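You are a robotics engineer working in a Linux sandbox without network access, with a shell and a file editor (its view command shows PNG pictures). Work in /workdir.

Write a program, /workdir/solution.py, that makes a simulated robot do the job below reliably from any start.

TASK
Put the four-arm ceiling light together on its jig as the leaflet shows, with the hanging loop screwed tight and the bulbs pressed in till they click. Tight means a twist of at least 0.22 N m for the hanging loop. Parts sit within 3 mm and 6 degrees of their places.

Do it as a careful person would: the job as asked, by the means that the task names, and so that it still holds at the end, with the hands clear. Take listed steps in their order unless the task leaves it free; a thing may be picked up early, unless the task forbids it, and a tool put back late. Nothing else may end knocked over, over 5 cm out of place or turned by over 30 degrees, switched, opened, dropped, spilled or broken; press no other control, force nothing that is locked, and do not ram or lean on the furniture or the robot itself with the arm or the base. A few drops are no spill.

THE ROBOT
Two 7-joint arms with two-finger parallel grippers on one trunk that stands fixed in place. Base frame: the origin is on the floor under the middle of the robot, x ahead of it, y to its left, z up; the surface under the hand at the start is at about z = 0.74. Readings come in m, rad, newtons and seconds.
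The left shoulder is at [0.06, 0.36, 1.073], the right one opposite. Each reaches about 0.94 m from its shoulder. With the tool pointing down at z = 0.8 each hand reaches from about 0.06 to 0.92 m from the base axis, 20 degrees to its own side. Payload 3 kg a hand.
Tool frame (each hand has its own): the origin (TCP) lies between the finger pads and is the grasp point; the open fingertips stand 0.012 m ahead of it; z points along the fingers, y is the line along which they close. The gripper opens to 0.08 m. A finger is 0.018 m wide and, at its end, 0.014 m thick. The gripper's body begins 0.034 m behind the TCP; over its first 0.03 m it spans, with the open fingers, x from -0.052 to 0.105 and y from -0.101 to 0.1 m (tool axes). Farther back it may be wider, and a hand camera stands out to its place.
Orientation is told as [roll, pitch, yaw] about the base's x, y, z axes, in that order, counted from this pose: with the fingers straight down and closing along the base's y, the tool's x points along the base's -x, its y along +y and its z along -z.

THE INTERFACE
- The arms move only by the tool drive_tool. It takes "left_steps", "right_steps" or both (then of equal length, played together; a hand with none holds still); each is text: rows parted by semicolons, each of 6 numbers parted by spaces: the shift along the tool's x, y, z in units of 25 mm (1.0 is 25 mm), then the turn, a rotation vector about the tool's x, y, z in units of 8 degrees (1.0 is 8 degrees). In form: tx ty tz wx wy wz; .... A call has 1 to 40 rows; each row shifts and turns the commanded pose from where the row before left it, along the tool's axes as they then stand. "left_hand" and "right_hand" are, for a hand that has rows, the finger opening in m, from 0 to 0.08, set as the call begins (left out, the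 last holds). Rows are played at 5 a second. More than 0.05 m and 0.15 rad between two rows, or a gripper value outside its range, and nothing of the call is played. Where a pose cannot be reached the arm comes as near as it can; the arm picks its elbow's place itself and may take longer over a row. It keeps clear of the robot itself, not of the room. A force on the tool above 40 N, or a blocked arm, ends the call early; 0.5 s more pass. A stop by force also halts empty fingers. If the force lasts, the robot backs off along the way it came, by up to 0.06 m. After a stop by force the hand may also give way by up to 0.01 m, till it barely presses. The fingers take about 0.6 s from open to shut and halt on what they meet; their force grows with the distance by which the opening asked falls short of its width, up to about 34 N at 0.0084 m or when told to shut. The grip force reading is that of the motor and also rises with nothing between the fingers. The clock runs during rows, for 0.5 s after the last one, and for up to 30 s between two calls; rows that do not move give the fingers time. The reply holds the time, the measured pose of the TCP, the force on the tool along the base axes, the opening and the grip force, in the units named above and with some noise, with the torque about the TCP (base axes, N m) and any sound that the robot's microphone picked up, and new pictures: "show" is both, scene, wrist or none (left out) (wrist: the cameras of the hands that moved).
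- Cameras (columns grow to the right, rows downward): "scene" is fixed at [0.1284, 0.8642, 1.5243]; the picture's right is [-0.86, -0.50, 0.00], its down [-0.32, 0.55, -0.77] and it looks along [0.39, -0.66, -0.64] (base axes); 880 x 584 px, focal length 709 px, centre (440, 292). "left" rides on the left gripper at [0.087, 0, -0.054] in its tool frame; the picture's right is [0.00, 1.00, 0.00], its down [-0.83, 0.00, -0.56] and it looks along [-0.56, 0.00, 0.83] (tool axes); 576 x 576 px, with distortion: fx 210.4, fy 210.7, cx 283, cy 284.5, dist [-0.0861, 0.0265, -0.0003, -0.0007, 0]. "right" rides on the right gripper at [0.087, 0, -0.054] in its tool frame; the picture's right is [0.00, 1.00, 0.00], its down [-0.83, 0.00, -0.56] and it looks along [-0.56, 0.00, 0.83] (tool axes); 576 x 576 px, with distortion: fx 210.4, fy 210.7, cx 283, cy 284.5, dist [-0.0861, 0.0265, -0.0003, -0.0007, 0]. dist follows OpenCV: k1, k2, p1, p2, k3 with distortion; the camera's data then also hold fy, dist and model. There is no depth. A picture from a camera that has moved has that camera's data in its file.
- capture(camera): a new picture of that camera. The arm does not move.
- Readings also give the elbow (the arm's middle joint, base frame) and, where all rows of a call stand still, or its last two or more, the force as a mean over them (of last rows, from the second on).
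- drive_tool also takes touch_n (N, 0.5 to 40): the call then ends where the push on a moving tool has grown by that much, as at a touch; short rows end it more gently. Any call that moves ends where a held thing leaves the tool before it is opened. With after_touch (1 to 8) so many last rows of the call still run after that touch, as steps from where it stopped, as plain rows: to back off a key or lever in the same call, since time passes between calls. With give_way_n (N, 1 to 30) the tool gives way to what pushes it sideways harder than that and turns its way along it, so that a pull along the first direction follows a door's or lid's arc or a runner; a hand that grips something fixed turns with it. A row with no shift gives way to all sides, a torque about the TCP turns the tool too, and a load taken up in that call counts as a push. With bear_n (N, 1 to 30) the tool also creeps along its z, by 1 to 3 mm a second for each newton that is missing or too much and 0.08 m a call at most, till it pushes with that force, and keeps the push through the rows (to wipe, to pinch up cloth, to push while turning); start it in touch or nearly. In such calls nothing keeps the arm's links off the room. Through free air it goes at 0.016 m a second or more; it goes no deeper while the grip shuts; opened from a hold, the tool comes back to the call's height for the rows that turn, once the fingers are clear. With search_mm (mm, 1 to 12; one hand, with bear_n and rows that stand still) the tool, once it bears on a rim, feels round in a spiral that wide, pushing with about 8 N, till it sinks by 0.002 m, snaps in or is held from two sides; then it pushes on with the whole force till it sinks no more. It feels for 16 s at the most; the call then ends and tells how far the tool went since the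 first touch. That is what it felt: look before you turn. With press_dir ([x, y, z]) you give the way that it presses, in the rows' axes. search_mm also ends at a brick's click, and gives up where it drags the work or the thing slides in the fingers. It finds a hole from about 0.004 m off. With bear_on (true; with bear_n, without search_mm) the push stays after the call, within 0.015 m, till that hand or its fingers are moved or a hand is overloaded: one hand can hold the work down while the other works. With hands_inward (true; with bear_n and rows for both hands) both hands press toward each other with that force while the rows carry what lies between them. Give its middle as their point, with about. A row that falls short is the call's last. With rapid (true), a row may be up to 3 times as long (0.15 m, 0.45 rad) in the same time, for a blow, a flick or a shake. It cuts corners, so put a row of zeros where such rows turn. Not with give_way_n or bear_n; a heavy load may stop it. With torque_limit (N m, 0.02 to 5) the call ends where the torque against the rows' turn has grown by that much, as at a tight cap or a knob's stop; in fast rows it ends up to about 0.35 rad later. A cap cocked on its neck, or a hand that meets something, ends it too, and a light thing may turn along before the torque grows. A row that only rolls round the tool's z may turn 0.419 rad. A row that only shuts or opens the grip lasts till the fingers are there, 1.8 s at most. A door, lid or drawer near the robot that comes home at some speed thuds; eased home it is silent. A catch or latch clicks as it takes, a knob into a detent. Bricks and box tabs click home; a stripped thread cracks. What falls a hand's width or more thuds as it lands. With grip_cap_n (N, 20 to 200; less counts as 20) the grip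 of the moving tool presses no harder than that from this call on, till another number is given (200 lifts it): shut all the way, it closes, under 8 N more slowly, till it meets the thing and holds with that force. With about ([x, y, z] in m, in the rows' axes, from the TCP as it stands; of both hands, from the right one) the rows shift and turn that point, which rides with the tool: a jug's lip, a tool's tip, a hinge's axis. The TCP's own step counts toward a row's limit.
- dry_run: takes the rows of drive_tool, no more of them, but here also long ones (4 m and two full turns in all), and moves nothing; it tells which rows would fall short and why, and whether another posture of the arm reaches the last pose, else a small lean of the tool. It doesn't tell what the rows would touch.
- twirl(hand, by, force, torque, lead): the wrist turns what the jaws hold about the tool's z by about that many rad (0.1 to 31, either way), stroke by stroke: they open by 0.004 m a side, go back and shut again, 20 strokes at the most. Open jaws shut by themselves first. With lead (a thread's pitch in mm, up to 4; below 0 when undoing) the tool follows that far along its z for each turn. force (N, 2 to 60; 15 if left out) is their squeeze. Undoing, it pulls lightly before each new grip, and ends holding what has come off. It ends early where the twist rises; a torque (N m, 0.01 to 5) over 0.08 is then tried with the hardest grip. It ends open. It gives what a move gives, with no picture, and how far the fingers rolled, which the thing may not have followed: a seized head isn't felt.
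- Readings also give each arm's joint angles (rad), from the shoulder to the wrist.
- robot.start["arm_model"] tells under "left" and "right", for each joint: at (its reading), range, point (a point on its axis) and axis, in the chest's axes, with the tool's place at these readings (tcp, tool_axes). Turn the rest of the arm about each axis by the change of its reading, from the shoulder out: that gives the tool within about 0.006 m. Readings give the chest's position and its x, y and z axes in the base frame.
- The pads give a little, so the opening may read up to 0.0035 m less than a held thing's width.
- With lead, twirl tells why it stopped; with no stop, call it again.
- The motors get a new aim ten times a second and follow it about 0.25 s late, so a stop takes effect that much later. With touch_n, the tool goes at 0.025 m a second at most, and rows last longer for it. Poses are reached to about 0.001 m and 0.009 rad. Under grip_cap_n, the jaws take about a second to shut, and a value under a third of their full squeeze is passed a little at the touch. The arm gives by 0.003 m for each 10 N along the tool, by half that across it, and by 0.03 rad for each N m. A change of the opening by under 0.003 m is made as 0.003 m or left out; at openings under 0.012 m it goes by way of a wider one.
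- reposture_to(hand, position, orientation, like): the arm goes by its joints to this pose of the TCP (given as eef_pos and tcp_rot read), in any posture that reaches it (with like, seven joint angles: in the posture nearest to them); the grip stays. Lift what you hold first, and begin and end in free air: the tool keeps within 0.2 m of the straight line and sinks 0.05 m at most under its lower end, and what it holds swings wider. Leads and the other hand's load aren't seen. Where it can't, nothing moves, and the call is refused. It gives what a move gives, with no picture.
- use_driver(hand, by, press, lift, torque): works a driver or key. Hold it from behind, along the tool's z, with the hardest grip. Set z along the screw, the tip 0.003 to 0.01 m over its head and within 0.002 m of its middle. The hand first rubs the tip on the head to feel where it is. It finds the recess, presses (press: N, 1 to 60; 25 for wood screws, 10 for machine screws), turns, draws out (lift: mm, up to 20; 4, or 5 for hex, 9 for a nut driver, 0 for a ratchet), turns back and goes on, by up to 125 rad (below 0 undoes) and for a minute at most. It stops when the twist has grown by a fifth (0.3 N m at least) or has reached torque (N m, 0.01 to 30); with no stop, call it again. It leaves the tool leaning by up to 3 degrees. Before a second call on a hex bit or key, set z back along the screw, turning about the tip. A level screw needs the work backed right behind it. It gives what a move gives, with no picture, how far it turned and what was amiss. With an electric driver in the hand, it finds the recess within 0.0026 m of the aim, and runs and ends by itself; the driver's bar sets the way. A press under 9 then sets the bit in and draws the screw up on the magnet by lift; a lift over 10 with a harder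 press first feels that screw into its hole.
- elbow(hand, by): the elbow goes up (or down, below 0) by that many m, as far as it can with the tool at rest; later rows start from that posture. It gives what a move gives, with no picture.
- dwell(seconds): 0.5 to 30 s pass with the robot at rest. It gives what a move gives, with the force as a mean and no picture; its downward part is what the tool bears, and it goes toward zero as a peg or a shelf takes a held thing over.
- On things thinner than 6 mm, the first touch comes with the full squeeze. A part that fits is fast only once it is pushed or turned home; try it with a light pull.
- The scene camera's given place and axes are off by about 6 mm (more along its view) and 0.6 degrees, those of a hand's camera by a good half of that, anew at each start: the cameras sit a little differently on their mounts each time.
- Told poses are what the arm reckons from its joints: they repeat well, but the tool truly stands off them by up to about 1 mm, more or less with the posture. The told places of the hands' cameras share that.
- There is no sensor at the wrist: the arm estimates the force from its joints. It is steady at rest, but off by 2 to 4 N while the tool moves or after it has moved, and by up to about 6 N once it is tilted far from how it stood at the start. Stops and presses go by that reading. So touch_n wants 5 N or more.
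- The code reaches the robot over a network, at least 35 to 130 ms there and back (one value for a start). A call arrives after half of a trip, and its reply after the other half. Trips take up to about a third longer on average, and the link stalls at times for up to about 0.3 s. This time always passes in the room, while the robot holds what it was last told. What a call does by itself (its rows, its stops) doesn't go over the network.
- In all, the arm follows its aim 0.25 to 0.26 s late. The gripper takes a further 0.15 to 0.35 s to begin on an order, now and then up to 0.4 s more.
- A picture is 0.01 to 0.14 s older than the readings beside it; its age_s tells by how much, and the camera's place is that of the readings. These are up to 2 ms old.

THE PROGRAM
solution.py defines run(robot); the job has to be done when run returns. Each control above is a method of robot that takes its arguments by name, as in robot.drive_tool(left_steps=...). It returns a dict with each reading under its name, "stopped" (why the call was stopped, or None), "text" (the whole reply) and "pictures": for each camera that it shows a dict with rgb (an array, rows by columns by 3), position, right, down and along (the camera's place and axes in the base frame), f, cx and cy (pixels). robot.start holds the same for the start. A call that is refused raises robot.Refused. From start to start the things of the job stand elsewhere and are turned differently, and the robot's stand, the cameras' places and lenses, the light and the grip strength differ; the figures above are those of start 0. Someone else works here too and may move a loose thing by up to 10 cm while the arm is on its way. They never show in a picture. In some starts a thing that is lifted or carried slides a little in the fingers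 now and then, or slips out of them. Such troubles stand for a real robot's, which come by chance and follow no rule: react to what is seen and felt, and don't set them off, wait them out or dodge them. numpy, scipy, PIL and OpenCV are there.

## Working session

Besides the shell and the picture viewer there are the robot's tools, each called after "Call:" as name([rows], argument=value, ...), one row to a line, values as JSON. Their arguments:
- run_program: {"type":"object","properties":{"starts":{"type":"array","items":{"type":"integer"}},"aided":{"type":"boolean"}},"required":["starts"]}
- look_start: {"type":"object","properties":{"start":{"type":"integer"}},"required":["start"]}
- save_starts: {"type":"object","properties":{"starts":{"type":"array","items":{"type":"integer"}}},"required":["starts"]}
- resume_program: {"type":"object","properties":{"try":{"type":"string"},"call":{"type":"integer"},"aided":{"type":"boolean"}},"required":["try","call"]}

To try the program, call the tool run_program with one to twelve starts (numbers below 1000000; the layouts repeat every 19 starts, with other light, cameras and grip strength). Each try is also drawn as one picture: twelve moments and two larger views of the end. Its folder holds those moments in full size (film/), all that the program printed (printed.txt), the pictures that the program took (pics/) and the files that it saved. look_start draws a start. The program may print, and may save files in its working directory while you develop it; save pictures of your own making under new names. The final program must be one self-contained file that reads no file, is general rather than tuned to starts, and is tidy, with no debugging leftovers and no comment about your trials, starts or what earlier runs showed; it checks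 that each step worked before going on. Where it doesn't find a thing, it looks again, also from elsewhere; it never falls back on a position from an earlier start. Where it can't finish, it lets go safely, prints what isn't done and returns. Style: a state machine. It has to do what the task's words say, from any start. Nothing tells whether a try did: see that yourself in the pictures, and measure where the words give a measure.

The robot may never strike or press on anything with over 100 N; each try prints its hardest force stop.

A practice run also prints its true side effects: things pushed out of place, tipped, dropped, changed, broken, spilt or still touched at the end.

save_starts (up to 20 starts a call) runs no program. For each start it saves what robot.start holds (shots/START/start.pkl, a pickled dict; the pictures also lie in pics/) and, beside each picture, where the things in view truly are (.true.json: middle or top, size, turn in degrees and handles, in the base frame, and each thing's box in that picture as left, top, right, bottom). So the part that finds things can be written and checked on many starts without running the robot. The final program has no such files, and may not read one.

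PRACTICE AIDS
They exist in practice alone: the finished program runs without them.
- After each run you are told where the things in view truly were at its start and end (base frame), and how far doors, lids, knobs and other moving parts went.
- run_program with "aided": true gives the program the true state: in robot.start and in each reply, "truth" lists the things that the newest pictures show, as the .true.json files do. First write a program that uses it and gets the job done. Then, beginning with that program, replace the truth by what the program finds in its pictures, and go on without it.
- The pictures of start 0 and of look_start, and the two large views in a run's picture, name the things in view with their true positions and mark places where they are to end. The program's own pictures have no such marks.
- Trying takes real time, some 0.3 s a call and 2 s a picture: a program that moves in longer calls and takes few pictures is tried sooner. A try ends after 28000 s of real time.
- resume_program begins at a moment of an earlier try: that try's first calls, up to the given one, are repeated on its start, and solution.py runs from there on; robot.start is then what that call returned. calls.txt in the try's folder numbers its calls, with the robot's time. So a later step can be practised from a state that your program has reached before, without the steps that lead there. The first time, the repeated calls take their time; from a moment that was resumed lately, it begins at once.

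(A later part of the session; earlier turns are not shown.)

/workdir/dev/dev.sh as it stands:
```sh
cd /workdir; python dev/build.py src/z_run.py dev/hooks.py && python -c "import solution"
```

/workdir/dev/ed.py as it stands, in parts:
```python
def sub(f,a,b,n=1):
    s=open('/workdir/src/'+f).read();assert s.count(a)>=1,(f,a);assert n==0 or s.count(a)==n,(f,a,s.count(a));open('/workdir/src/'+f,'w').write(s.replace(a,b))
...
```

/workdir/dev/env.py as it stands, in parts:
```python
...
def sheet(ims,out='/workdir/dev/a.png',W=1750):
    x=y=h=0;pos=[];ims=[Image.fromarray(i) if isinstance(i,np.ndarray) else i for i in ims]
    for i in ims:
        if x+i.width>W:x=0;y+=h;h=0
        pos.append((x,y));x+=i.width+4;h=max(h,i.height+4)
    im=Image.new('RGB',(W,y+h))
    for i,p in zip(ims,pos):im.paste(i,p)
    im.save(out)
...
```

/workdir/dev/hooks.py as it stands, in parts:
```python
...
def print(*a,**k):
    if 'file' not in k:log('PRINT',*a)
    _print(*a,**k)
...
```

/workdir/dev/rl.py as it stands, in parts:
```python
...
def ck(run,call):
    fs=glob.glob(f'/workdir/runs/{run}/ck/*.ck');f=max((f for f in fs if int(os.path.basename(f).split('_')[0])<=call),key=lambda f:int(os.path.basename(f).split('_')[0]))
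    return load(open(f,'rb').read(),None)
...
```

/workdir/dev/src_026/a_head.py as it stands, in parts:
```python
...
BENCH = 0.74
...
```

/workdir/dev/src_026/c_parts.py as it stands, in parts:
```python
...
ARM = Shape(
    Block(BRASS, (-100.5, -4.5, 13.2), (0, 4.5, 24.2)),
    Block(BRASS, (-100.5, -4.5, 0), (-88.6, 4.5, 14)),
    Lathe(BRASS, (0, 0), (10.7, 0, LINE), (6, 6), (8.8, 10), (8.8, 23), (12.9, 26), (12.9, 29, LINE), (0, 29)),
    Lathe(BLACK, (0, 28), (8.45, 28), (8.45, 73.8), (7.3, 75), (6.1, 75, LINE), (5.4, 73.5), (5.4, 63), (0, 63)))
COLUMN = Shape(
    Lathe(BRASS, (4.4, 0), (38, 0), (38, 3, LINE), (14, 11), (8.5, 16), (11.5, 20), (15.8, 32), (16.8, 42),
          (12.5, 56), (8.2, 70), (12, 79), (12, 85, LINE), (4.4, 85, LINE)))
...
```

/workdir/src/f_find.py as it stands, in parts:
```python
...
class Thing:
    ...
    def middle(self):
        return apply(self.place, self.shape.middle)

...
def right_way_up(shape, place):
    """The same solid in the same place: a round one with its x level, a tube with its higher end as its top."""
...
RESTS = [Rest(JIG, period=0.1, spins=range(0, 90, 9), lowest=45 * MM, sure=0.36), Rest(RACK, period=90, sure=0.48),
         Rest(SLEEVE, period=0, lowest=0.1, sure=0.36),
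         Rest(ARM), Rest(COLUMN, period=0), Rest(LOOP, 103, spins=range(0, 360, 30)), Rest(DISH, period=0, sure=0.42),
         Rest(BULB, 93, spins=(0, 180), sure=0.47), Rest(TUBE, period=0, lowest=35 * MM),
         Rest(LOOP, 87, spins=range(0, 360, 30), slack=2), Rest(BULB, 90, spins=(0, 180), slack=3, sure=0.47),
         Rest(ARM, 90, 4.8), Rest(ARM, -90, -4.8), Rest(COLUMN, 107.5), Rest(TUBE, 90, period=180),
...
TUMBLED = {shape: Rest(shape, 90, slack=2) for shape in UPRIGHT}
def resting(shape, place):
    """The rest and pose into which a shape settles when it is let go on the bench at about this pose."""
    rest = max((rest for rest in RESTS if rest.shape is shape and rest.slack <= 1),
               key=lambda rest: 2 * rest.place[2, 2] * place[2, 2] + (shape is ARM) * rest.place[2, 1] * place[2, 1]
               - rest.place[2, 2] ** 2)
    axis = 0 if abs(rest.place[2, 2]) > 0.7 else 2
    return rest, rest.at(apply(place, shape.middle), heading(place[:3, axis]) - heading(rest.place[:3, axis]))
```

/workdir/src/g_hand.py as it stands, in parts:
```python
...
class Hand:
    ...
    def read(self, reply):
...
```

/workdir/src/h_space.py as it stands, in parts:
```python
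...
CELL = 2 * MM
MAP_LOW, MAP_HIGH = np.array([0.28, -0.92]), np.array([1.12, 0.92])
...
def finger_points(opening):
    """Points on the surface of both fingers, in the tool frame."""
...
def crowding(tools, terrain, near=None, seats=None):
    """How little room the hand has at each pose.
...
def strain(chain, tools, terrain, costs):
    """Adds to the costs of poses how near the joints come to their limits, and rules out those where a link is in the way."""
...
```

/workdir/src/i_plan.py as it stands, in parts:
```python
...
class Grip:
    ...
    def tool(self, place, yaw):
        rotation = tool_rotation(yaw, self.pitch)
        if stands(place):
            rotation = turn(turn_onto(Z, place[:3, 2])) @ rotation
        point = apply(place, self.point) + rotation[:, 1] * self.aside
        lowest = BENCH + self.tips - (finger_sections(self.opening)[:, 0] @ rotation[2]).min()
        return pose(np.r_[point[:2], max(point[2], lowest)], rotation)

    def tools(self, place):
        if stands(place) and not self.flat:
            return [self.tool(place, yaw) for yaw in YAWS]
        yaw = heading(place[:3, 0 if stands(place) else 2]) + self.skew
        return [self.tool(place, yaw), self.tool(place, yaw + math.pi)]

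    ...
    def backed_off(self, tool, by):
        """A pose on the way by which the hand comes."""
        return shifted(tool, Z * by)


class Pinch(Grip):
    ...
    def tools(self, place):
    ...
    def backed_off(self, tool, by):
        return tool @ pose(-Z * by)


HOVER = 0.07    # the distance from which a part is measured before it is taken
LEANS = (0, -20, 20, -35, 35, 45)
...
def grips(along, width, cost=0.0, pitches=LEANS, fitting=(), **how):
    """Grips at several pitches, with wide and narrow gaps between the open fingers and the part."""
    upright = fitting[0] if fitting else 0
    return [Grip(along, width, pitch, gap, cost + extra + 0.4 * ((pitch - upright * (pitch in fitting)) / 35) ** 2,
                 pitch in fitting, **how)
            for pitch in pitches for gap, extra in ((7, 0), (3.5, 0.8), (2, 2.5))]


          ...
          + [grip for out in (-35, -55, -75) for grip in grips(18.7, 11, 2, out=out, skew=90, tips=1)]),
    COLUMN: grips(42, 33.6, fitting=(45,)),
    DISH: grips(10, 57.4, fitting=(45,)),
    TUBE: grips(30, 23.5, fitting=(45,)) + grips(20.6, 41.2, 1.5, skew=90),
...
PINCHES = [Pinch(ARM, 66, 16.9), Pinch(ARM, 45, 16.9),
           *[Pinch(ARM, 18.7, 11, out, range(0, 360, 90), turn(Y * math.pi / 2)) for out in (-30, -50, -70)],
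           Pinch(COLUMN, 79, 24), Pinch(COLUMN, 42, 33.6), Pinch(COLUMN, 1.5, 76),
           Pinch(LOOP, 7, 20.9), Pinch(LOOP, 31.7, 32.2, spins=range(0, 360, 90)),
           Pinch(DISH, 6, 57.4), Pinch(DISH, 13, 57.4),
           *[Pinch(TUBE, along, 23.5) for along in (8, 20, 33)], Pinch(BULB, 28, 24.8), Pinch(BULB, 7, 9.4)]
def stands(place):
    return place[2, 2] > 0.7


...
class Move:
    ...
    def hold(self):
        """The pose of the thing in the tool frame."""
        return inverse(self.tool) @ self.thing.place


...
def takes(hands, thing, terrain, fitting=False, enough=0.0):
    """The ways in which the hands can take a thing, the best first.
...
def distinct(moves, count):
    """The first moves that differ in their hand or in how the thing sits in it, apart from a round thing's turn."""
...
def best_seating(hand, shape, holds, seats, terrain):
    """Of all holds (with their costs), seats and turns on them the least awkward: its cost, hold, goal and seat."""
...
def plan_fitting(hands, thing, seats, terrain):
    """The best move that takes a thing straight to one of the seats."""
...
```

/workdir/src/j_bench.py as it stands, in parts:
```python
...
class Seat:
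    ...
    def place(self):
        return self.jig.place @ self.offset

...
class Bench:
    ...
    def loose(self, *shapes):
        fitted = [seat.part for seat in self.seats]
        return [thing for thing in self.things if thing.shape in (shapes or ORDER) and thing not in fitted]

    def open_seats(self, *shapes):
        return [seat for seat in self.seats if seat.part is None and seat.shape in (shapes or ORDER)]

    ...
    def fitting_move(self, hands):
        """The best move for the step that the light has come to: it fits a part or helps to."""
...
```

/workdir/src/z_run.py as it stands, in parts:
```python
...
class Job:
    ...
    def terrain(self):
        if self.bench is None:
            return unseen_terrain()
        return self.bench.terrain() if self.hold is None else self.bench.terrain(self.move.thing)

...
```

```bash
cd /workdir; cat dev/hooks.py; cat dev/u4.py; cat dev/rl.py; cat dev/sum.py; cat dev/build.py
```

```text
# ---- dev hooks: logging and checkpoints (not part of the final program)
import pickle,os,time,io,traceback,resource
np.set_printoptions(precision=1,suppress=True,linewidth=220)
DEV=dict(call=0,t=0.0,truth=[],job=None,f=None,t0=time.time(),looks={})
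SHAPES=dict(JIG=JIG,RACK=RACK,SLEEVE=SLEEVE,ARM=ARM,COLUMN=COLUMN,LOOP=LOOP,DISH=DISH,TUBE=TUBE,BULB=BULB)
SN={v:k for k,v in SHAPES.items()}
def log(*a):
    if DEV['f'] is None:DEV['f']=open('log.txt','a')
    print(f"[{DEV['call']:4d} {DEV['t']:6.0f}]",*a,file=DEV['f'],flush=True)
def statics():
    S={('shape',k):v for k,v in SHAPES.items()}
    S.update({('rest',i):r for i,r in enumerate(RESTS)});S.update({('up',SN[k]):r for k,r in UPRIGHT.items()})
    S.update({('tum',SN[k]):r for k,r in TUMBLED.items()})
    S.update({('state',s.name):s for s in State})
    return S
def dump(obj,robot):
    ids={id(v):k for k,v in statics().items()};ids[id(robot)]=('robot',0)
    class P(pickle.Pickler):
        def persistent_id(s,o):
            if isinstance(o,type) and globals().get(o.__name__) is o:return ('class',o.__name__)
            if isinstance(o,dict) and 'pictures' in o:return ('reply',0)
            return ids.get(id(o))
    b=io.BytesIO();P(b,2).dump(obj);return __import__('zlib').compress(b.getvalue(),1)
def load(data,robot):
    S=statics();S['robot',0]=robot;S['reply',0]=robot.start if robot else {}
    class U(pickle.Unpickler):
        def persistent_load(s,k):return globals()[k[1]] if k[0]=='class' else S[tuple(k)]
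    return U(io.BytesIO(__import__('zlib').decompress(data))).load()
class Spy:
    def __init__(s,robot):s._r=robot;s.start=robot.start;s.Refused=robot.Refused
    def __getattr__(s,name):
        def call(**k):
            try:r=getattr(s._r,name)(**k)
            except s.Refused as e:
                log('REFUSED',name,e);raise
            DEV['call']+=1;DEV['t']=r['time']
            if r.get('pictures'):DEV['truth']=r.get('truth',[])
            extra=[l for l in r['text'].split('\n') if l and not l.startswith(('stops so','left_','right_','time','chest','left joints','right joints','picture'))]
            side=k.get('hand') or ('left' if 'left_steps' in k else 'right')
            opts={a:(np.round(b,4).tolist() if not isinstance(b,str) else b) for a,b in k.items() if not a.endswith('_steps')}
            n=len(k.get(side+'_steps','').split(';'))
            with open('moves.txt','a') as f:
                print(f"[{DEV['call']:4d} {DEV['t']:6.1f}]",name[:5],side[0],n,opts,'->',np.array(r[side+'_eef_pos'])*1e3,np.degrees(r[side+'_tcp_rot']),'F',np.array(r.get(side+'_mean force',r[side+'_wrist_force'])),'T',r[side+'_torque'],'w',round(r[side+'_width']*1e3,1),'q',r[side+'_joint angles'],extra or '',file=f)
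            if extra and not any('as much as was asked' in e for e in extra):log('   !',[e[:150] for e in extra])
            return r
        return call
def true_centre(shape,place):
    return apply(place,{ARM:np.array([-.04375,0,.0375]),BULB:Z*.028,COLUMN:Z*.0425,DISH:Z*.007,TUBE:Z*.0205}.get(shape,shape.middle))
def vs_truth(shape,place):
    key={ARM:'arm',BULB:'bulb',COLUMN:'column',DISH:'dish',TUBE:'tube',LOOP:'loop'}.get(shape)
    c=true_centre(shape,place);T=[t for t in DEV['truth'] if key and key in t['name']]
    if not T:return ''
    t=min(T,key=lambda t:np.linalg.norm(t['centre']-c))
    s=f"ERR {(c-t['centre'])*1e3} tilt {math.degrees(angle_between(place[:3,2],Z)):.1f}/{t['tilt']}"
    if shape is ARM:s+=f" dyaw {math.degrees(wrap(heading(place[:3,0])-t['yaw']*DEG)):.1f}"
    return s
def wrapm(cls,name,after):
    f=getattr(cls,name)
    def g(s,*a,**k):
        r=f(s,*a,**k);after(s,r,*a,**k);return r
    setattr(cls,name,g)
def _look(h,v):
    R=v.told[:3,:3]
    with open('looks.pkl','ab') as f:
        pickle.dump(dict(call=DEV['call'],side=h.side,pic=dict(position=v.told[:3,3],right=R[:,0],down=R[:,1],along=R[:,2],f=v.focal[0],fy=v.focal[1],cx=v.centre[0],cy=v.centre[1],dist=v.lens),tool=v.tool,opening=v.opening,mount=h.mount,truth=DEV['truth']),f)
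wrapm(Hand,'look',_look)
_settle=Hand.settle
def settle(h):
    e=(h.tool-h.aim)[:3,3]*1e3;r=np.degrees(turn_vector(h.tool[:3,:3]@h.aim[:3,:3].T))
    log('    settle',e,r)
    _settle(h)
Hand.settle=settle
wrapm(Job,'tighten',lambda j,r:log('  NOTE tight',j.bench.loop_seat.fast,'idle',j.idle_twist))
wrapm(Bench,'support',lambda b,r,t,*a,**k:log('    support',SN[t.shape],t.middle*1e3,None if r is None else round(r,2),vs_truth(t.shape,t.place)))
_measure=measure
def measure(shape,place,views,ways,*a,**k):
    r=_measure(shape,place,views,ways,*a,**k);DEV['last']=(r[1],(r[0]-place)[:3,3]*1e3,np.degrees(turn_vector(r[0][:3,:3]@place[:3,:3].T)))
    return r
def last():return 'sup %.2f moved %s %s'%DEV['last']
wrapm(Job,'measure_hold',lambda j,r,v,*a:log('    hold',r,last(),vs_truth(j.move.thing.shape,v.tool@j.hold)))
wrapm(Job,'measure_seat',lambda j,r,seat,*a:log('    seat',last(),None if r is None else r[:3,3]*1e3))
wrapm(Hand,'lower',lambda h,r,tool,*a,**k:log('    lower gap %.1f'%(r*1e3),'xy',(h.tool-tool)[:2,3]*1e3,'F',h.force,'stop' if h.stopped else ''))
wrapm(Hand,'grip',lambda h,r,o:o==0 and log('    grip w %.1f'%(h.width*1e3)))
wrapm(Job,'follow_route',lambda j,r,h,end,*a,**k:r or log('    ROUTE FAILED',h.side,end[:3,3]*1e3,h.stopped))
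def describe(m):
    if m.thing is None:return 'no move'
    g=m.grip
    if isinstance(g,Pinch):return f'{m.hand.side} {SN[m.thing.shape]} {m.thing.middle*1e3} cost {m.cost:.1f} PINCH {g.point*1e3} z {m.tool[2,:3].round(2).tolist()} -> ASIDE {m.goal[:3,3]*1e3} {m.goal[2,2]:.2f} {m.taker and m.taker.side}'
    return f"{m.hand.side} {SN[m.thing.shape]} {m.thing.middle*1e3} cost {m.cost:.1f} along {g.point[2]*1e3:.0f} aside {g.aside*1e3:.0f} skew {g.skew/DEG:.0f} pitch {g.pitch/DEG:.0f} open {g.opening*1e3:.0f} yaw {yaw_of(m.tool)/DEG:.0f} -> {'SEAT' if m.seat else 'ASIDE'} {m.goal[:3,3]*1e3}"
def dev_step(job,state,robot):
    DEV['job']=job
    os.makedirs('ck',exist_ok=True)
    if DEV['call']!=DEV.get('ckcall'):
        DEV['ckcall']=DEV['call'];open(f"ck/{DEV['call']}_{DEV['t']:.1f}.ck",'wb').write(dump((job,state,DEV['call']),robot))
    c=time.process_time();log(state.name)
    return c
def _wrap_state(name):
    f=getattr(Job,name)
    def g(job):
        c=dev_step(job,State[name.upper()],DEV['robot']);DEV['state']=name
        try:r=f(job)
        except Exception:
            log(traceback.format_exc());raise
        if name=='inspect':log('  INSPECTED')
        if name=='choose' and r is State.APPROACH:log('  MOVE',describe(job.move),'cpu %.1f'%(time.process_time()-c))
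        if name in('survey','search') and job.bench:log('  missing',{SN[k]:v for k,v in job.bench.missing().items()},'cal',len(job.calibrated),'cpu %.1f'%(time.process_time()-c))
        if name in('survey',) and job.bench:
            for t in job.bench.things:log('     ',SN[t.shape],t.middle*1e3,'%.2f'%t.score,'tilt %.0f'%math.degrees(angle_between(t.place[:3,2],Z)))
        return r
    setattr(Job,name,g)
for _s in State:
    if _s is not State.DONE:_wrap_state(_s.name.lower())
FAULT=eval(open('/workdir/dev/faults.txt').read())
_drive=Hand.drive
def drive(h,path,stride=0.04,swing=0.13,**k):
    job=DEV['job']
    if FAULT and job.hold is not None and h is job.move.hand and stride==0.022 and DEV.get('state')=='carry' and DEV.get('rolled') is not job.move:
        DEV['rolled']=job.move;rng=DEV.setdefault('rng',np.random.default_rng(int(abs(job.bench.jig.place[:2,3].sum())*1e6)+FAULT.get('seed',0)))
        name=SN[job.move.thing.shape];n=DEV.setdefault('drops',collections.Counter())
        poses=stepped([h.aim,*path],stride,swing)
        if rng.random()<FAULT.get(name,0) and n[name]<2 and len(poses)>8:
            n[name]+=1;m=rng.integers(2,min(len(poses)-4,16 if rng.random()<.75 else 999))
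            if not _drive(h,poses[1:m],stride=0.023,swing=0.135):return False
            _drive(h,poses[m:m+3],stride=0.023,swing=0.135,opening=h.width+0.02)
            _drive(h,[],rest=2);_drive(h,[],rest=3,opening=0)
            log('PRINT injected drop',name,h.tool[:3,3]*1e3)
            h.stopped='the held thing left the tool';return False
    return _drive(h,path,stride,swing,**k)
Hand.drive=drive
_push=Job.push_for_click
def push(j,hand,seat):
    if FAULT.get('nopress') and j.hold is not None and j.counts[State.PRESS]%2:
        seat.fast=hand.heard_click;log('PRINT injected no press',seat.fast);return
    _push(j,hand,seat);log('    click',seat.fast,hand.force)
Job.push_for_click=push
_ft=find_tumbled
def find_tumbled(views,shape,*a):
    c=time.process_time();t=_ft(views,shape,*a);log('NOTE tumbled',SN[shape],len(views),t and (t.middle*1e3,round(t.score,2),vs_truth(shape,t.place)),'cpu %.0f'%(time.process_time()-c));return t
_find=find
def find(views,wanted,low,high,known=()):
    r=_find(views,wanted,low,high,known)
    for t in r[1][:4]:log('    hint',SN[t.shape],t.middle*1e3,round(t.score,2))
    for t in r[0] if len(known)>1 else []:log('NOTE found',SN[t.shape],t.middle*1e3,round(t.score,2),vs_truth(t.shape,t.place))
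    return r
_print=print
def print(*a,**k):
    if 'file' not in k:log('PRINT',*a)
    _print(*a,**k)
def run(robot):
    cv2.setNumThreads(1);robot=DEV['robot']=Spy(robot);DEV['t']=robot.start['time']
    if robot.start['time']>0:
        import glob
        folder=open('/workdir/dev/resume.txt').read().split()[0]
        f,=glob.glob(f"/workdir/runs/{folder}*/ck/*_{robot.start['time']:.1f}.ck")
        job,state,DEV['call']=load(open(f,'rb').read(),robot)
        robot.start['arm_model']=pickle.load(open('/workdir/shots/0/start.pkl','rb'))['arm_model']
        for k,v in Job(robot).__dict__.items():job.__dict__.setdefault(k,v)
        job.run(state)
    else:Job(robot).run()
    log('END real %.0f cpu %.0f mem %d'%(time.time()-DEV['t0'],time.process_time(),resource.getrusage(0).ru_maxrss/1024))
exec(open('/workdir/dev/rl.py').read())
for run,c in (('026_start9',211),('026_start14',311),('026_start15',136),('026_start13',710)):
    job,state,c=ck(run,c);print(run,state,c)
    b=job.bench;b.hints=[]
    for t in b.things:
        if t.rest in TUMBLED.values():t.place=right_way_up(t.shape,t.place)
    if 'start15' in run:
        for s in b.open_seats(ARM,COLUMN,LOOP):s.part=b.loose(s.shape)[0];s.part.place=s.place
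        for t in b.loose(DISH):
            if stands(t.place):s=b.open_seats(DISH)[0];s.part=t;t.place=s.place
    for k in range(4):
        t0=time.time();m=b.fitting_move(job.hands)
        if not m.thing:print('none');break
        g=m.grip;print(' ',m.hand.side,SN[m.thing.shape],m.thing.middle*1e3,m.thing.place[2,:3],'cost %.1f'%m.cost,type(g).__name__,m.tool[2,:3],g.point*1e3,bool(m.seat),m.goal[:3,3]*1e3,m.goal[2,:3],m.taker and m.taker.side,round(time.time()-t0,1))
        if m.seat:break
        m.thing.rest,m.thing.place=resting(m.thing.shape,m.goal);m.thing.set_aside+=1
L=looks('026_start15');vs=[view_of(r) for c,r in L.items() if 128<c<=136]
for rest in (RESTS[6],RESTS[-1]):
    t=Thing(rest,rest.at(np.array([.647,-.002]),0));verify(t,vs,[]);print(len(vs),t.score)
exec(open('/workdir/dev/env.py').read())
def looks(run):
    out={};d=glob.glob(f'/workdir/runs/{run}')[0];f=open(d+'/looks.pkl','rb')
    while True:
        try:r=pickle.load(f)
        except EOFError:break
        r['dir']=d;out[r['call']]=r
    pics=[p for p in sorted(glob.glob(d+'/pics/*.png'),key=lambda p:int(os.path.basename(p).split('_')[0])) if 'scene' not in p]
    pos=np.array([json.load(open(p[:-3]+'json'))['position'] for p in pics]);k=0
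    for r in out.values():
        while k<len(pics) and np.abs(pos[k]-r['pic']['position']).max()>1e-6:k+=1
        r['file']=pics[k] if k<len(pics) else None;k+=1
    return out
def view_of(r):
    return View(dict(r['pic'],rgb=np.array(Image.open(r['file']).convert('RGB'))),r['tool'],r['opening'],r['mount'])
def crop(v,point,half=0.05,size=430):
    d=np.linalg.norm(point-v.eye);uv=v.project(np.array([point]))[0];h=half*v.focal[0]/d
    z=size/2/h;M=np.array([[z,0,size/2-uv[0]*z],[0,z,size/2-uv[1]*z]])
    return Image.fromarray(cv2.warpAffine(v.rgb,M,(size,size),flags=cv2.INTER_CUBIC)).rotate(180)
def devmod():
    g=globals()
    exec(compile(open('/workdir/src/z_run.py').read(),'z_run','exec'),g)
    src=open('/workdir/dev/hooks.py').read()
    exec(src[:src.index('class Spy')].replace("open('log.txt','a')","sys.stdout"),g)
def ck(run,call):
    fs=glob.glob(f'/workdir/runs/{run}/ck/*.ck');f=max((f for f in fs if int(os.path.basename(f).split('_')[0])<=call),key=lambda f:int(os.path.basename(f).split('_')[0]))
    return load(open(f,'rb').read(),None)
devmod()
import sys,glob,re
v='-v' in sys.argv
for a in [a for a in sys.argv[1:] if a[0]!='-']:
  for d in sorted(glob.glob(f'/workdir/runs/{a}*' if 'start' not in a else f'/workdir/runs/{a}'),key=lambda d:int(d.split('start')[1])):
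    try:L=open(d+'/log.txt').read().split('\n')
    except OSError:continue
    mv=[l for l in L if 'MOVE' in l]
    print('==',d.split('/')[-1],len(mv),'moves',sum('ASIDE' in l for l in mv),'aside',sum('snap' in l for l in L),'snaps',L[-2][:70])
    st='';cur='';shown=0
    for l in L:
        m=re.match(r'\[ *(\d+) +(\d+)\] (.*)',l)
        if not m:
            if l:print('      ',l[:160])
            continue
        c,t,b=m.groups();b=re.sub(r' +',' ',b.strip());show=False
        if b.isupper() and b.replace('_','').isalpha():
            show=(b=='SURVEY' and st!='') or (b=='SEARCH' and st not in('CARRY',)) or (b=='CHOOSE' and st in('APPROACH','GRASP')) or (b=='CARRY' and st in('INSERT','CARRY'));st=b
        elif b.startswith('MOVE'):
            cur=b;show=v
        elif b.startswith('!'):show='snap' not in b and b!="! ['heard: thud']" and 'sank' not in b and 'torque grew' not in b;b=re.sub(r"', 'stopped.*|; the comm.*|the (left|right) tool went since the first touch",'',b)[:110]
        elif b.startswith(('PRINT','ROUTE','REFUSED','Traceback','NOTE')):show='put together' not in b and 'left the tool' not in b and 'tight True' not in b and 'slipped' not in b
        elif b.startswith('missing'):show='{} cal 2' not in b
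        elif b.startswith(('support','hold','seat')):
            s=re.search(r'sup (\d\.\d+)|\] (\d\.\d+|None)',b);x=s.group(1) or s.group(2);show=(x=='None' or float(x)<0.42) and st not in('SEARCH','SURVEY')
        shown+=show
        if show and shown<(200 if v else 60):
            if cur and not v:print('   >',re.sub(r'(\d\d+)\.\d*',r'\1',re.sub(r' cpu.*| aside 0| skew 0| open \d+|MOVE ','',cur)));cur=''
            print('    ',c,st[:5].lower(),re.sub(r'(\d\d+)\.\d*',r'\1',b.replace('PRINT ','').replace('NOTE ',''))[:130])
import glob,sys
parts=sorted(glob.glob('/workdir/src/[a-y]_*.py'))
s=''.join(open(f).read() for f in parts)
if len(sys.argv)>1:
    for f in sys.argv[1:]:s+='\n\n'+open(f).read()
else: s+=open('/workdir/src/z_run.py').read()
open('/workdir/solution.py','w').write(s)
print(len(s.splitlines()),'lines')
```

```bash
cd /workdir; sed -n 1,135p src/f_find.py; time python dev/u4.py
```

```text
# ----------------------------------------------------------------- finding

LAYERS = np.array([3, 8, 13, 19, 26, 33, 40, 52, 66, 146]) * MM
GRID = 3 * MM
HINT = 0.32     # the share of its outline from which a match is worth a closer look


class Rest:
    """One way in which a shape rests on the bench.

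    tilt, roll: degrees by which its axis leans from the vertical, and by which it is turned about that axis.
    period: the turn about the vertical after which it looks the same (0 if it is round).
    spins: turns about the vertical that its colours alone cannot tell apart.
    lowest: the height from which its colour stands out against the bench.
    slack: how freely its height and slope may vary, as when it is propped on something.
    sure: the share of its outline that the pictures must show."""

    def __init__(self, shape, tilt=0, roll=0, period=360, spins=(0,), lowest=0.0, slack=None, sure=0.45):
        self.shape, self.period, self.spins, self.sure = shape, period * DEG, spins, sure
        self.slack = float(tilt != 0) if slack is None else slack
        self.place = pose(rotation=turn(X * tilt * DEG) @ turn(Z * roll * DEG))
        corner = apply(self.place, shape.points)[:, 2].min() if tilt else 0
        self.place[:3, 3] = np.r_[-apply(self.place, shape.middle)[:2], -corner]
        self.probes = self.pick_probes(LAYERS[LAYERS > lowest])

    def pick_probes(self, layers):
        """For each of its colours, points on the layers that should have it and points that should not."""
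        ticks = np.arange(-self.shape.radius - 9 * MM, self.shape.radius + 9 * MM, 2 * MM)
        points = np.stack(np.meshgrid(ticks, ticks, layers), -1).reshape(-1, 3)
        own = apply(inverse(self.place), points)
        away = self.shape.distance(own)
        plan = apply(self.place, self.shape.points[self.shape.colours != WOOD])[:, :2]
        aside = cKDTree(plan).query(points[:, :2])[0] > 3.5 * MM
        chance, probes = np.random.default_rng(0), []
        for colour in {solid.colour for solid in self.shape.solids} - {WOOD}:
            near = np.min([s.distance(own) for s in self.shape.solids if s.colour == colour], 0)
            inside = points[(near < -0.6 * MM) & (away > -8 * MM) & (away < 0)]
            outside = points[aside & (near > 4 * MM) & (near < 10 * MM)]
            probes.append((colour, *[chance.permutation(p)[:60] for p in (inside, outside)]))
        return probes

    def at(self, spot, yaw):
        return pose(np.r_[spot[:2], BENCH], turn(Z * yaw)) @ self.place

    def ways(self, place, off, slack=1.0):
        """The ways in which a pose of this rest may be wrong, if it is known to about off."""
        middle, slack = apply(place, self.shape.middle), slack * self.slack
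        ways = shifts(X * off, Y * off)
        if self.period:
            ways += turns(middle, Z * off / self.shape.radius)
        if slack:
            level_axes = [unit(np.cross(Z, place[:3, 2]))] if abs(place[2, 2]) < 0.7 else [X, Y]
            ways += shifts(Z * slack * MM) + turns(middle, *np.array(level_axes) * slack * 4 * DEG)
            ways += turns(middle, place[:3, 2] * slack ** 2 * 2 * DEG) if self.shape in (ARM, LOOP) else []
        return ways


class Thing:
    """A thing of known shape where it was last seen."""

    def __init__(self, rest, place, score=0.0):
        self.rest, self.shape, self.place, self.score = rest, rest.shape, place, score
        self.set_aside = 0      # how often it has been put down elsewhere

    @property
    def middle(self):
        return apply(self.place, self.shape.middle)

    @property
    def sure(self):
        return self.score > self.rest.sure

    def overlaps(self, other, share, gap=2 * MM):
        if np.linalg.norm(self.middle - other.middle) > self.shape.radius + other.shape.radius:
            return False
        return any(np.mean(b.shape.distance(apply(inverse(b.place) @ a.place, a.shape.points)) < gap) > share
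                   for a, b in ((self, other), (other, self)))

    def floats(self, others):
        """Whether nothing would hold it up where it is."""
        high = apply(self.place, self.shape.points)[:, 2].min() > BENCH + 0.025
        return high and not any(self.overlaps(other, 0, 4 * MM) for other in others)


def agreement(views, depths, low, high, heights, cell):
    """Layer by layer over a grid: the mean colours of the views that see each point, and their weight."""
    grid = np.stack(np.meshgrid(*[np.arange(a, b, cell) for a, b in zip(low, high)], [0], indexing="ij"), -1)
    grid = grid[:, :, 0].astype(np.float32)
    for height in heights:
        grid[..., 2] = BENCH + height
        total, weights = np.zeros((*grid.shape[:2], 4), np.float32), np.zeros(grid.shape[:2], np.float32)
        for view, depth in zip(views, depths):
            bounds = np.clip((view.eye[:2, None] + [-0.6, 0.6] - np.c_[low]) / cell, 0, None).astype(int)
            area = slice(*bounds[0]), slice(*bounds[1])
            uv, offset = view.project(grid[area]), grid[area] - view.eye.astype(np.float32)
            square = np.einsum("ijk,ijk->ij", offset, offset)
            weight = (sample(depth, uv, cv2.INTER_NEAREST) ** 2 > square) / (1 + (square / 0.2) ** 4)
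            total[area] += sample(view.colours, uv) * weight[..., None]
            weights[area] += weight
        yield total / (weights[..., None] + 0.02), weights


class Layers:
    """The colours that the views agree on over a part of the bench, apart from the known things."""

    RIM = 48    # cells added round the grid

    def __init__(self, views, low, high, known):
        self.low = np.array(low)
        agreed, striking = [], []
        for mean, weights in agreement(views, [view.free_depth(known) for view in views], low, high, LAYERS, GRID):
            mean = cv2.copyMakeBorder(mean[..., :3], *[self.RIM] * 4, cv2.BORDER_REPLICATE)
            agreed.append(np.uint8(mean))
            striking.append(np.uint8(mean - 0.8 * cv2.blur(mean, (41, 41)) > 70))
        self.agreed, self.striking = (np.moveaxis(maps, -1, 0).copy() for maps in (agreed, striking))
        self.size = weights.shape

    def matches(self, rest):
        """The poses at which a resting shape suits the colours, each with its score."""
        best, best_yaw = np.zeros(self.size), np.zeros(self.size)
        for yaw in np.arange(0, rest.period, 5 * MM / rest.shape.radius) if rest.period else [0.0]:
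            likely = True
            for colour, inside, _ in rest.probes:
                hits = sum(self.striking[colour, k, i:i + self.size[0], j:j + self.size[1]]
                           for k, i, j in self.steps(inside[:10], yaw))
                likely = likely & (hits >= 5)
            cells = np.nonzero(likely)
            score = np.min([self.mean(colour, inside, cells, yaw) - 0.8 * self.mean(colour, outside, cells, yaw)
                            for colour, inside, outside in rest.probes], 0)
            best_yaw[cells] = np.where(score > best[cells], yaw, best_yaw[cells])
            best[cells] = np.maximum(best[cells], score)
        peaks = np.argwhere((best == ndimage.maximum_filter(best, 11)) & (best > 0.28))
        return [(rest.at(self.low + cell * GRID, best_yaw[tuple(cell)]), best[tuple(cell)]) for cell in peaks]
026_start9 State.CHOOSE 211
none
026_start14 State.CHOOSE 311
  left COLUMN [670.2  91.9 782.3] [ 0.   0.6 -0.8] cost 18.3 Pinch [ 0.1 -0.5 -0.9] [0.  0.  1.5] False [555.1 260.3 776.7] [-0.8  0.5 -0.3] None 0.7
  left COLUMN [520.  240.  763.9] [ 0.   1.  -0.3] cost 4.8 Grip [ 0.7  0.  -0.7] [ 0.  0. 42.] False [484.9 219.7 776.7] [ 0.   1.  -0.3] None 0.7
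  left COLUMN [520.  240.  763.9] [ 0.   1.  -0.3] cost 4.6 Grip [ 0.7  0.  -0.7] [ 0.  0. 42.] False [484.9 219.7 776.7] [ 0.   1.  -0.3] None 0.8
  left COLUMN [520.  240.  763.9] [ 0.   1.  -0.3] cost 4.6 Grip [ 0.7  0.  -0.7] [ 0.  0. 42.] False [484.9 219.7 776.7] [ 0.   1.  -0.3] None 0.7
026_start15 State.CHOOSE 136
  right TUBE [490.8  58.3 760.6] [0. 0. 1.] cost 1.0 Grip [ 0.  0. -1.] [ 0.  0. 34.] False [480. 180. 740.] [0. 0. 1.] None 2.3
  right BULB [812.9 -64.9 752.2] [-0.   1.  -0.1] cost 2.4 Grip [-0.3  0.  -0.9] [ 0.  0. 29.] False [374.8  25.5 753.7] [ 0.   1.  -0.1] None 1.9
  right DISH [646.5  -1.5 746.6] [ 0.   0.1 -1. ] cost 35.8 Pinch [ 0.3 -0.1 -1. ] [0. 0. 6.] False [520.  -40.  754.3] [ 0. -0. -1.] None 1.4
  right DISH [520.  -40.  747.1] [ 0.  0. -1.] cost 7.8 Pinch [-0. -0. -1.] [0. 0. 6.] False [ 380. -320.  740.] [0. 0. 1.] left 0.4
026_start13 State.CHOOSE 710
  right BULB [ 664.6 -104.5  752.2] [-0.   1.  -0.2] cost 1.5 Grip [ 0.  0. -1.] [ 0.  0. 29.] False [494.5 105.2 753.7] [-0.   1.  -0.1] None 1.3
  right DISH [708.4 -36.3 747.5] [ 0.  0. -1.] cost 16.0 Pinch [ 0.7 -0.  -0.7] [ 0.  0. 13.] False [ 720.  -120.   754.3] [-0.  0. -1.] None 0.7
  right DISH [ 720.  -120.   747.1] [ 0.  0. -1.] cost 7.6 Pinch [-0.  0. -1.] [0. 0. 6.] False [ 440. -260.  740.] [0. 0. 1.] left 0.3
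  right DISH [ 440.  -260.   747.1] [0. 0. 1.] cost 0.7 Grip [ 0.3  0.  -0.9] [ 0.  0. 17.] True [781.8  -1.6 804. ] [0. 0. 1.] None 0.3
4 0.0
4 0.46318330898783283
real	0m14.352s
user	0m14.455s
sys	0m0.790s
```

```bash
cd /workdir; sed -n '/^RESTS/,/^def verify/p' src/f_find.py | head -80; cat > dev/u6.py <<'E'
exec(open('/workdir/dev/rl.py').read())
job,state,c=ck('026_start14',311)
b=job.bench;b.hints=[]
for t in b.things:
    if t.rest in TUMBLED.values():t.place=right_way_up(t.shape,t.place)
m=b.fitting_move(job.hands);m.thing.rest,m.thing.place=resting(m.thing.shape,m.goal);t=m.thing
print(t.place, t.rest in RESTS)
seats=b.open_seats(COLUMN);T=b.terrain(t)
for mv in takes(job.hands,t,T,True,2)[:6]:
    print(mv.hand.side,mv.cost,mv.tool[:3,2],mv.hold[:3,2])
    print('  seat',best_seating(mv.hand,COLUMN,[(0,mv.hold)],seats,T)[0])
print(plan_fitting(job.hands,t,seats,T).cost)
for mv in distinct(takes(job.hands,t,T,enough=2),16):print(mv.hand.side,round(mv.cost,2),mv.tool[:3,2].round(2),mv.hold[:3,2].round(2))
E
python dev/u6.py
```

```text
RESTS = [Rest(JIG, period=0.1, spins=range(0, 90, 9), lowest=45 * MM, sure=0.36), Rest(RACK, period=90, sure=0.48),
         Rest(SLEEVE, period=0, lowest=0.1, sure=0.36),
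         Rest(ARM), Rest(COLUMN, period=0), Rest(LOOP, 103, spins=range(0, 360, 30)), Rest(DISH, period=0, sure=0.42),
         Rest(BULB, 93, spins=(0, 180), sure=0.47), Rest(TUBE, period=0, lowest=35 * MM),
         Rest(LOOP, 87, spins=range(0, 360, 30), slack=2), Rest(BULB, 90, spins=(0, 180), slack=3, sure=0.47),
         Rest(ARM, 90, 4.8), Rest(ARM, -90, -4.8), Rest(COLUMN, 107.5), Rest(TUBE, 90, period=180),
         Rest(DISH, 180, period=0)]
UPRIGHT = {shape: Rest(shape, period=360 * (shape not in ROUND)) for shape in (ARM, LOOP, *ROUND)}
TUMBLED = {shape: Rest(shape, 90, slack=2) for shape in UPRIGHT}


def resting(shape, place):
    """The rest and pose into which a shape settles when it is let go on the bench at about this pose."""
    rest = max((rest for rest in RESTS if rest.shape is shape and rest.slack <= 1),
               key=lambda rest: 2 * rest.place[2, 2] * place[2, 2] + (shape is ARM) * rest.place[2, 1] * place[2, 1]
               - rest.place[2, 2] ** 2)
    axis = 0 if abs(rest.place[2, 2]) > 0.7 else 2
    return rest, rest.at(apply(place, shape.middle), heading(place[:3, axis]) - heading(rest.place[:3, axis]))
[[ 0.5 -0.3 -0.8  0.6]
 [-0.9 -0.2 -0.5  0.3]
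 [ 0.   1.  -0.3  0.8]
 [ 0.   0.   0.   1. ]] True
left 0.18067568703552742 [-0.6 -0.4 -0.7] [ 0.5 -0.   0.9]
  seat inf
left 0.35146155448468774 [ 0.6  0.4 -0.7] [-0.9  0.  -0.5]
  seat 18.027664771996733
left 0.9806756870355274 [-0.6 -0.4 -0.7] [ 0.5 -0.   0.9]
  seat inf
left 1.1514615544846878 [ 0.6  0.4 -0.7] [-0.9  0.  -0.5]
  seat 18.027664771996733
right 1.5180090221580345 [ 0.6  0.4 -0.7] [-0.9  0.  -0.5]
  seat 18.031426903608605
right 2.3180090221580345 [ 0.6  0.4 -0.7] [-0.9  0.  -0.5]
  seat 18.031426903608605
18.37912632648142
left 0.18 [-0.6 -0.3 -0.7] [ 0.5 -0.   0.9]
left 0.35 [ 0.6  0.3 -0.7] [-0.9  0.  -0.5]
left 0.47 [-0.3 -0.2 -0.9] [-0.8  0.   0.6]
left 0.47 [-0.3 -0.2 -0.9] [ 0.8 -0.   0.6]
right 0.58 [ 0.  0. -1.] [ 0.9 -0.   0.3]
right 0.58 [ 0.  0. -1.] [-0.9  0.   0.3]
left 0.59 [-0.5 -0.3 -0.8] [ 0.6 -0.   0.8]
left 0.86 [ 0.5  0.3 -0.8] [-0.9  0.  -0.3]
right 0.96 [ 0.3  0.2 -0.9] [-1.  0. -0.]
left 1.22 [ 0.  0. -1.] [-0.9  0.   0.3]
left 1.23 [ 0.  0. -1.] [ 0.9 -0.   0.3]
right 1.24 [ 0.3  0.2 -0.9] [ 1. -0. -0.]
right 1.52 [ 0.6  0.3 -0.7] [-0.9  0.  -0.5]
left 1.93 [ 0.3  0.2 -0.9] [-1.  0. -0.]
right 2.94 [ 0.5  0.3 -0.8] [-0.9  0.  -0.3]
```

```bash
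cd /workdir; cat dev/ed.py; python - <<'E'
exec(open('/workdir/dev/ed.py').read())
sub('i_plan',"    COLUMN: grips(42, 33.6, fitting=(45,)),\n","    COLUMN: grips(42, 33.6, 0, (*LEANS, 55), (55, 45)) + grips(80, 24, 1.5, (45,), (45,)),\n")
E
python dev/u6.py | head -22; cat dev/u5.py
```

```text
def sub(f,a,b,n=1):
    s=open('/workdir/src/'+f).read();assert s.count(a)>=1,(f,a);assert n==0 or s.count(a)==n,(f,a,s.count(a));open('/workdir/src/'+f,'w').write(s.replace(a,b))
def between_(f,a,b,new):
    s=open('/workdir/src/'+f).read();i=s.index(a);j=s.index(b,i) if b else len(s);open('/workdir/src/'+f,'w').write(s[:i]+new+s[j:])
[[ 0.5 -0.3 -0.8  0.6]
 [-0.9 -0.2 -0.5  0.3]
 [ 0.   1.  -0.3  0.8]
 [ 0.   0.   0.   1. ]] True
left 0.18067568703552742 [-0.6 -0.4 -0.7] [ 0.5 -0.   0.9]
  seat inf
left 0.35146155448468774 [ 0.6  0.4 -0.7] [-0.9  0.  -0.5]
  seat 18.027664771996733
left 0.9806756870355274 [-0.6 -0.4 -0.7] [ 0.5 -0.   0.9]
  seat inf
left 1.1514615544846878 [ 0.6  0.4 -0.7] [-0.9  0.  -0.5]
  seat 18.027664771996733
right 1.5180090221580345 [ 0.6  0.4 -0.7] [-0.9  0.  -0.5]
  seat 18.031426903608605
right 2.3180090221580345 [ 0.6  0.4 -0.7] [-0.9  0.  -0.5]
  seat 18.031426903608605
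18.37912632648142
left 0.18 [-0.6 -0.3 -0.7] [ 0.5 -0.   0.9]
left 0.35 [ 0.6  0.3 -0.7] [-0.9  0.  -0.5]
left 0.47 [-0.3 -0.2 -0.9] [-0.8  0.   0.6]
left 0.47 [-0.3 -0.2 -0.9] [ 0.8 -0.   0.6]
right 0.58 [ 0.  0. -1.] [ 0.9 -0.   0.3]
exec(open('/workdir/dev/rl.py').read())
ims=[]
for run,c,sh in (('026_start9',211,ARM),('026_start14',311,COLUMN),('026_start15',136,DISH),('026_start13',710,DISH)):
    job,state,c=ck(run,c);b=job.bench
    t=[t for t in b.loose(sh) if not stands(t.place)][0];t.place=right_way_up(sh,t.place);print(run,t.middle*1e3,t.place[2,:3])
    ter=b.terrain(t);own=Terrain(np.zeros_like(ter.top),[t])
    for g in PINCHES[sh]:
        T=g.tools(t.place);f=finger_points(g.opening)
        a=crowding(T,own,finger_points(g.width+.014))<8;fi=ter.room(carried(T,f))>=0 if len(T) else a;c=crowding(T,ter,f);s=[strain(h.chain,T,ter,np.where(a,c,np.inf)) for h in job.hands]
        print('  ',g.point*1e3,len(T),'own',a.sum(),'fingers',(a&fi).sum(),'body',(a&(c<np.inf)).sum(),'arms',[(x<np.inf).sum() for x in s],[round(x.min(),1) if len(x) else 0 for x in s])
    m=takes(job.hands,t,ter);print('  takes',len(m),m and round(m[0].cost,1))
    i,j=np.rint((t.middle[:2]-MAP_LOW)/CELL).astype(int);top=np.pad(b.terrain().top,100)[i:i+200,j:j+200]
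    ims.append(cv2.resize(cv2.applyColorMap(np.uint8(np.clip((top-BENCH)/.2,0,1)*255),cv2.COLORMAP_JET)[::-1,::-1,::-1],(430,430),interpolation=0))
sheet(ims)Traceback (most recent call last):
  File "<stdin>", line 2, in <module>
  File "<string>", line 2, in sub
FileNotFoundError: [Errno 2] No such file or directory: '/workdir/src/i_plan'
```

```bash
cd /workdir; python - <<'E'
exec(open('/workdir/dev/ed.py').read())
sub('i_plan.py',"    COLUMN: grips(42, 33.6, fitting=(45,)),\n","    COLUMN: grips(42, 33.6, 0, (*LEANS, 55), (55, 45)) + grips(80, 24, 1.5, (45,), (45,)),\n")
E
python dev/u6.py | sed -n 5,18p
cat > dev/u5.py <<'E'
exec(open('/workdir/dev/rl.py').read())
ims=[]
for run,c,sh in (('026_start9',211,ARM),):
    job,state,c=ck(run,c);b=job.bench
    t=[t for t in b.loose(sh) if not stands(t.place)][0];t.place=right_way_up(sh,t.place);print(run,t.middle*1e3,t.place[2,:3],t.place[:3,2])
    ter=b.terrain(t)
    for g in [g for g in PINCHES if g.shape is sh]:
        T=g.tools(t.place);f=finger_points(g.opening)
        P=g.passes;g.passes=lambda h:True;T0=g.tools(t.place);g.passes=P
        for name,TT in(('all',T0),('passes',T)):
            if not len(TT):print(g.point*1e3,name,0);continue
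            c=crowding(TT,ter,f);w=np.array([crowding(np.array([g.backed_off(x,HOVER*s) for s in (.25,.5,1)]),ter,f).max() for x in TT])
            s=[strain(h.chain,TT,ter,c) for h in job.hands]
            print('  ',g.point*1e3,name,len(TT),'body',(c<np.inf).sum(),'way',(c+w<np.inf).sum(),'arms',[(x<np.inf).sum() for x in s],[(x+w<np.inf).sum() for x in s])
    i,j=np.rint((t.middle[:2]-MAP_LOW)/CELL).astype(int);top=np.pad(b.terrain().top,100)[i:i+200,j:j+200]
    ims.append(cv2.resize(cv2.applyColorMap(np.uint8(np.clip((top-BENCH)/.2,0,1)*255),cv2.COLORMAP_JET)[::-1,::-1,::-1],(430,430),interpolation=0))
sheet(ims)
E
python dev/u5.py
```

```text
left 0.18545392312953918 [-0.7 -0.4 -0.6] [ 0.3 -0.   1. ]
  seat inf
left 0.21332874826001721 [-0.6 -0.4 -0.7] [ 0.5 -0.   0.9]
  seat inf
left 0.33841859803573876 [ 0.7  0.4 -0.6] [-0.8  0.  -0.6]
  seat 0.5395174725689439
left 0.38411461570917754 [ 0.6  0.4 -0.7] [-0.9  0.  -0.5]
  seat 18.027664771996733
right 0.788053597341448 [ 0.7  0.4 -0.6] [-0.8  0.  -0.6]
  seat 0.545158033133332
left 0.9854539231295392 [-0.7 -0.4 -0.6] [ 0.3 -0.   1. ]
  seat inf
0.8779360706046827
left 0.19 [-0.7 -0.4 -0.6] [ 0.3 -0.   0.9]
026_start9 [854.3 265.  749.5] [ 0.1  1.  -0. ] [ 0.5 -0.8 -0. ]
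   [ 0.  0. 66.] all 32 body 2 way 2 arms [np.int64(0), np.int64(0)] [np.int64(0), np.int64(0)]
   [ 0.  0. 66.] passes 24 body 1 way 1 arms [np.int64(0), np.int64(0)] [np.int64(0), np.int64(0)]
   [ 0.  0. 45.] all 32 body 6 way 6 arms [np.int64(1), np.int64(0)] [np.int64(1), np.int64(0)]
   [ 0.  0. 45.] passes 24 body 5 way 5 arms [np.int64(0), np.int64(0)] [np.int64(0), np.int64(0)]
   [-30.    0.   18.7] all 16 body 0 way 0 arms [np.int64(0), np.int64(0)] [np.int64(0), np.int64(0)]
   [-30.    0.   18.7] passes 12 body 0 way 0 arms [np.int64(0), np.int64(0)] [np.int64(0), np.int64(0)]
   [-50.    0.   18.7] all 16 body 0 way 0 arms [np.int64(0), np.int64(0)] [np.int64(0), np.int64(0)]
   [-50.    0.   18.7] passes 12 body 0 way 0 arms [np.int64(0), np.int64(0)] [np.int64(0), np.int64(0)]
   [-70.    0.   18.7] all 16 body 0 way 0 arms [np.int64(0), np.int64(0)] [np.int64(0), np.int64(0)]
   [-70.    0.   18.7] passes 12 body 0 way 0 arms [np.int64(0), np.int64(0)] [np.int64(0), np.int64(0)]
```

View /workdir/dev/a.png

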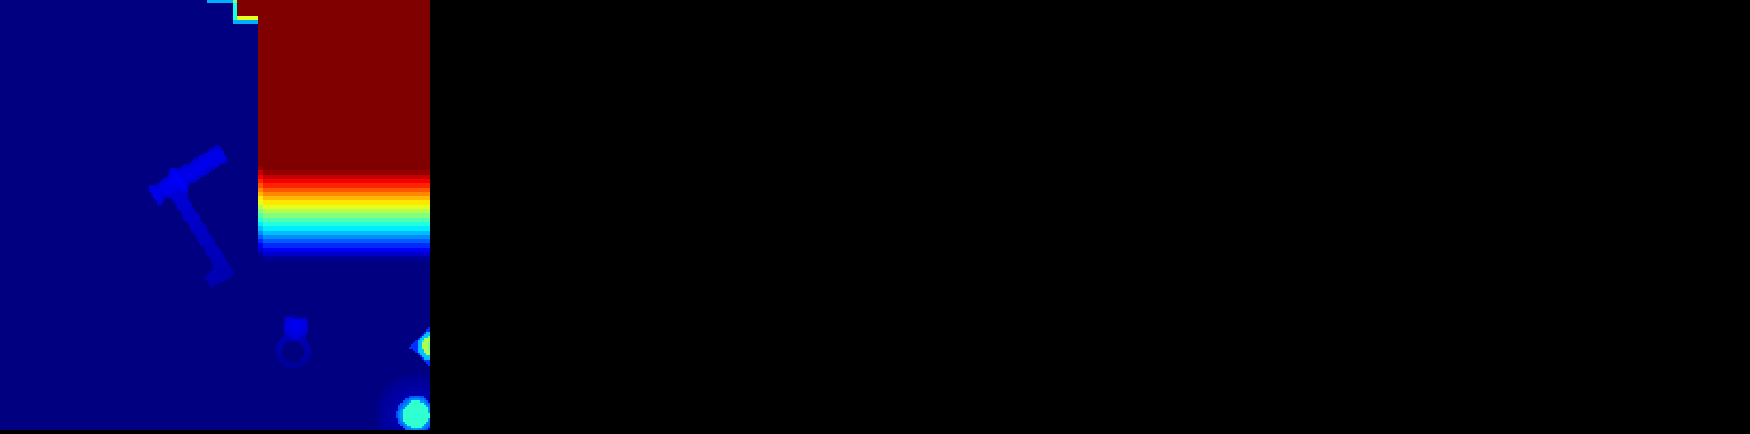

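```bash
cd /workdir; python dev/sum.py 026_start9 | head -40
```

```text
== 026_start9 9 moves 4 aside 0 snaps [ 258    952] END real 747 cpu 93 mem 302
   > right TUBE [ 755 -128 760] cost 2.1 along 34 pitch 20 yaw -210 -> ASIDE [ 520 -200 740]
     90 carry injected drop TUBE [ 739 -136 844]
     98 searc tumbled TUBE 3 None cpu 6
     106 searc found TUBE [ 744 -327 751] 0.61 ERR [-0.7 0.7 -0.2] tilt 89/90
   > left ARM [849 312 777] cost 1.3 along 66 pitch -20 yaw -30 -> SEAT [ 568 -100 775 ]
     120 carry injected drop ARM [ 866 242 1049]
     128 searc found ARM [854 265 749] 0.68 ERR [ 0.3 -0. -0.5] tilt 90/90 dyaw 0.1
   > left ARM [564 295 777] cost 0.5 along 66 pitch 0 yaw 30 -> SEAT [731 61 775 ]
     156 carry injected drop ARM [649 267 989]
     164 searc found ARM [552 208 749] 0.68 ERR [-0.1 0.2 -0.1] tilt 90/90 dyaw 0.3
   > left ARM [377 19 749] cost 0.5 along 62 pitch 45 yaw -150 -> SEAT [568 61 775 ]
     211 surve SURVEY
     258 finis Not done: 1 x arm not fitted; 1 x column not fitted; 1 x hanging loop not fitted; 4 x dish not fitted; 4 x candle tube not fitted;
```

```bash
cd /workdir; echo '{}' > dev/faults.txt; sh dev/dev.sh; cp -r src dev/src_027; df -h . | tail -1; du -sh runs
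```

```text
2531 lines
/dev/vda        252G  3.5G   78G   5% /
2.0G	runs
```

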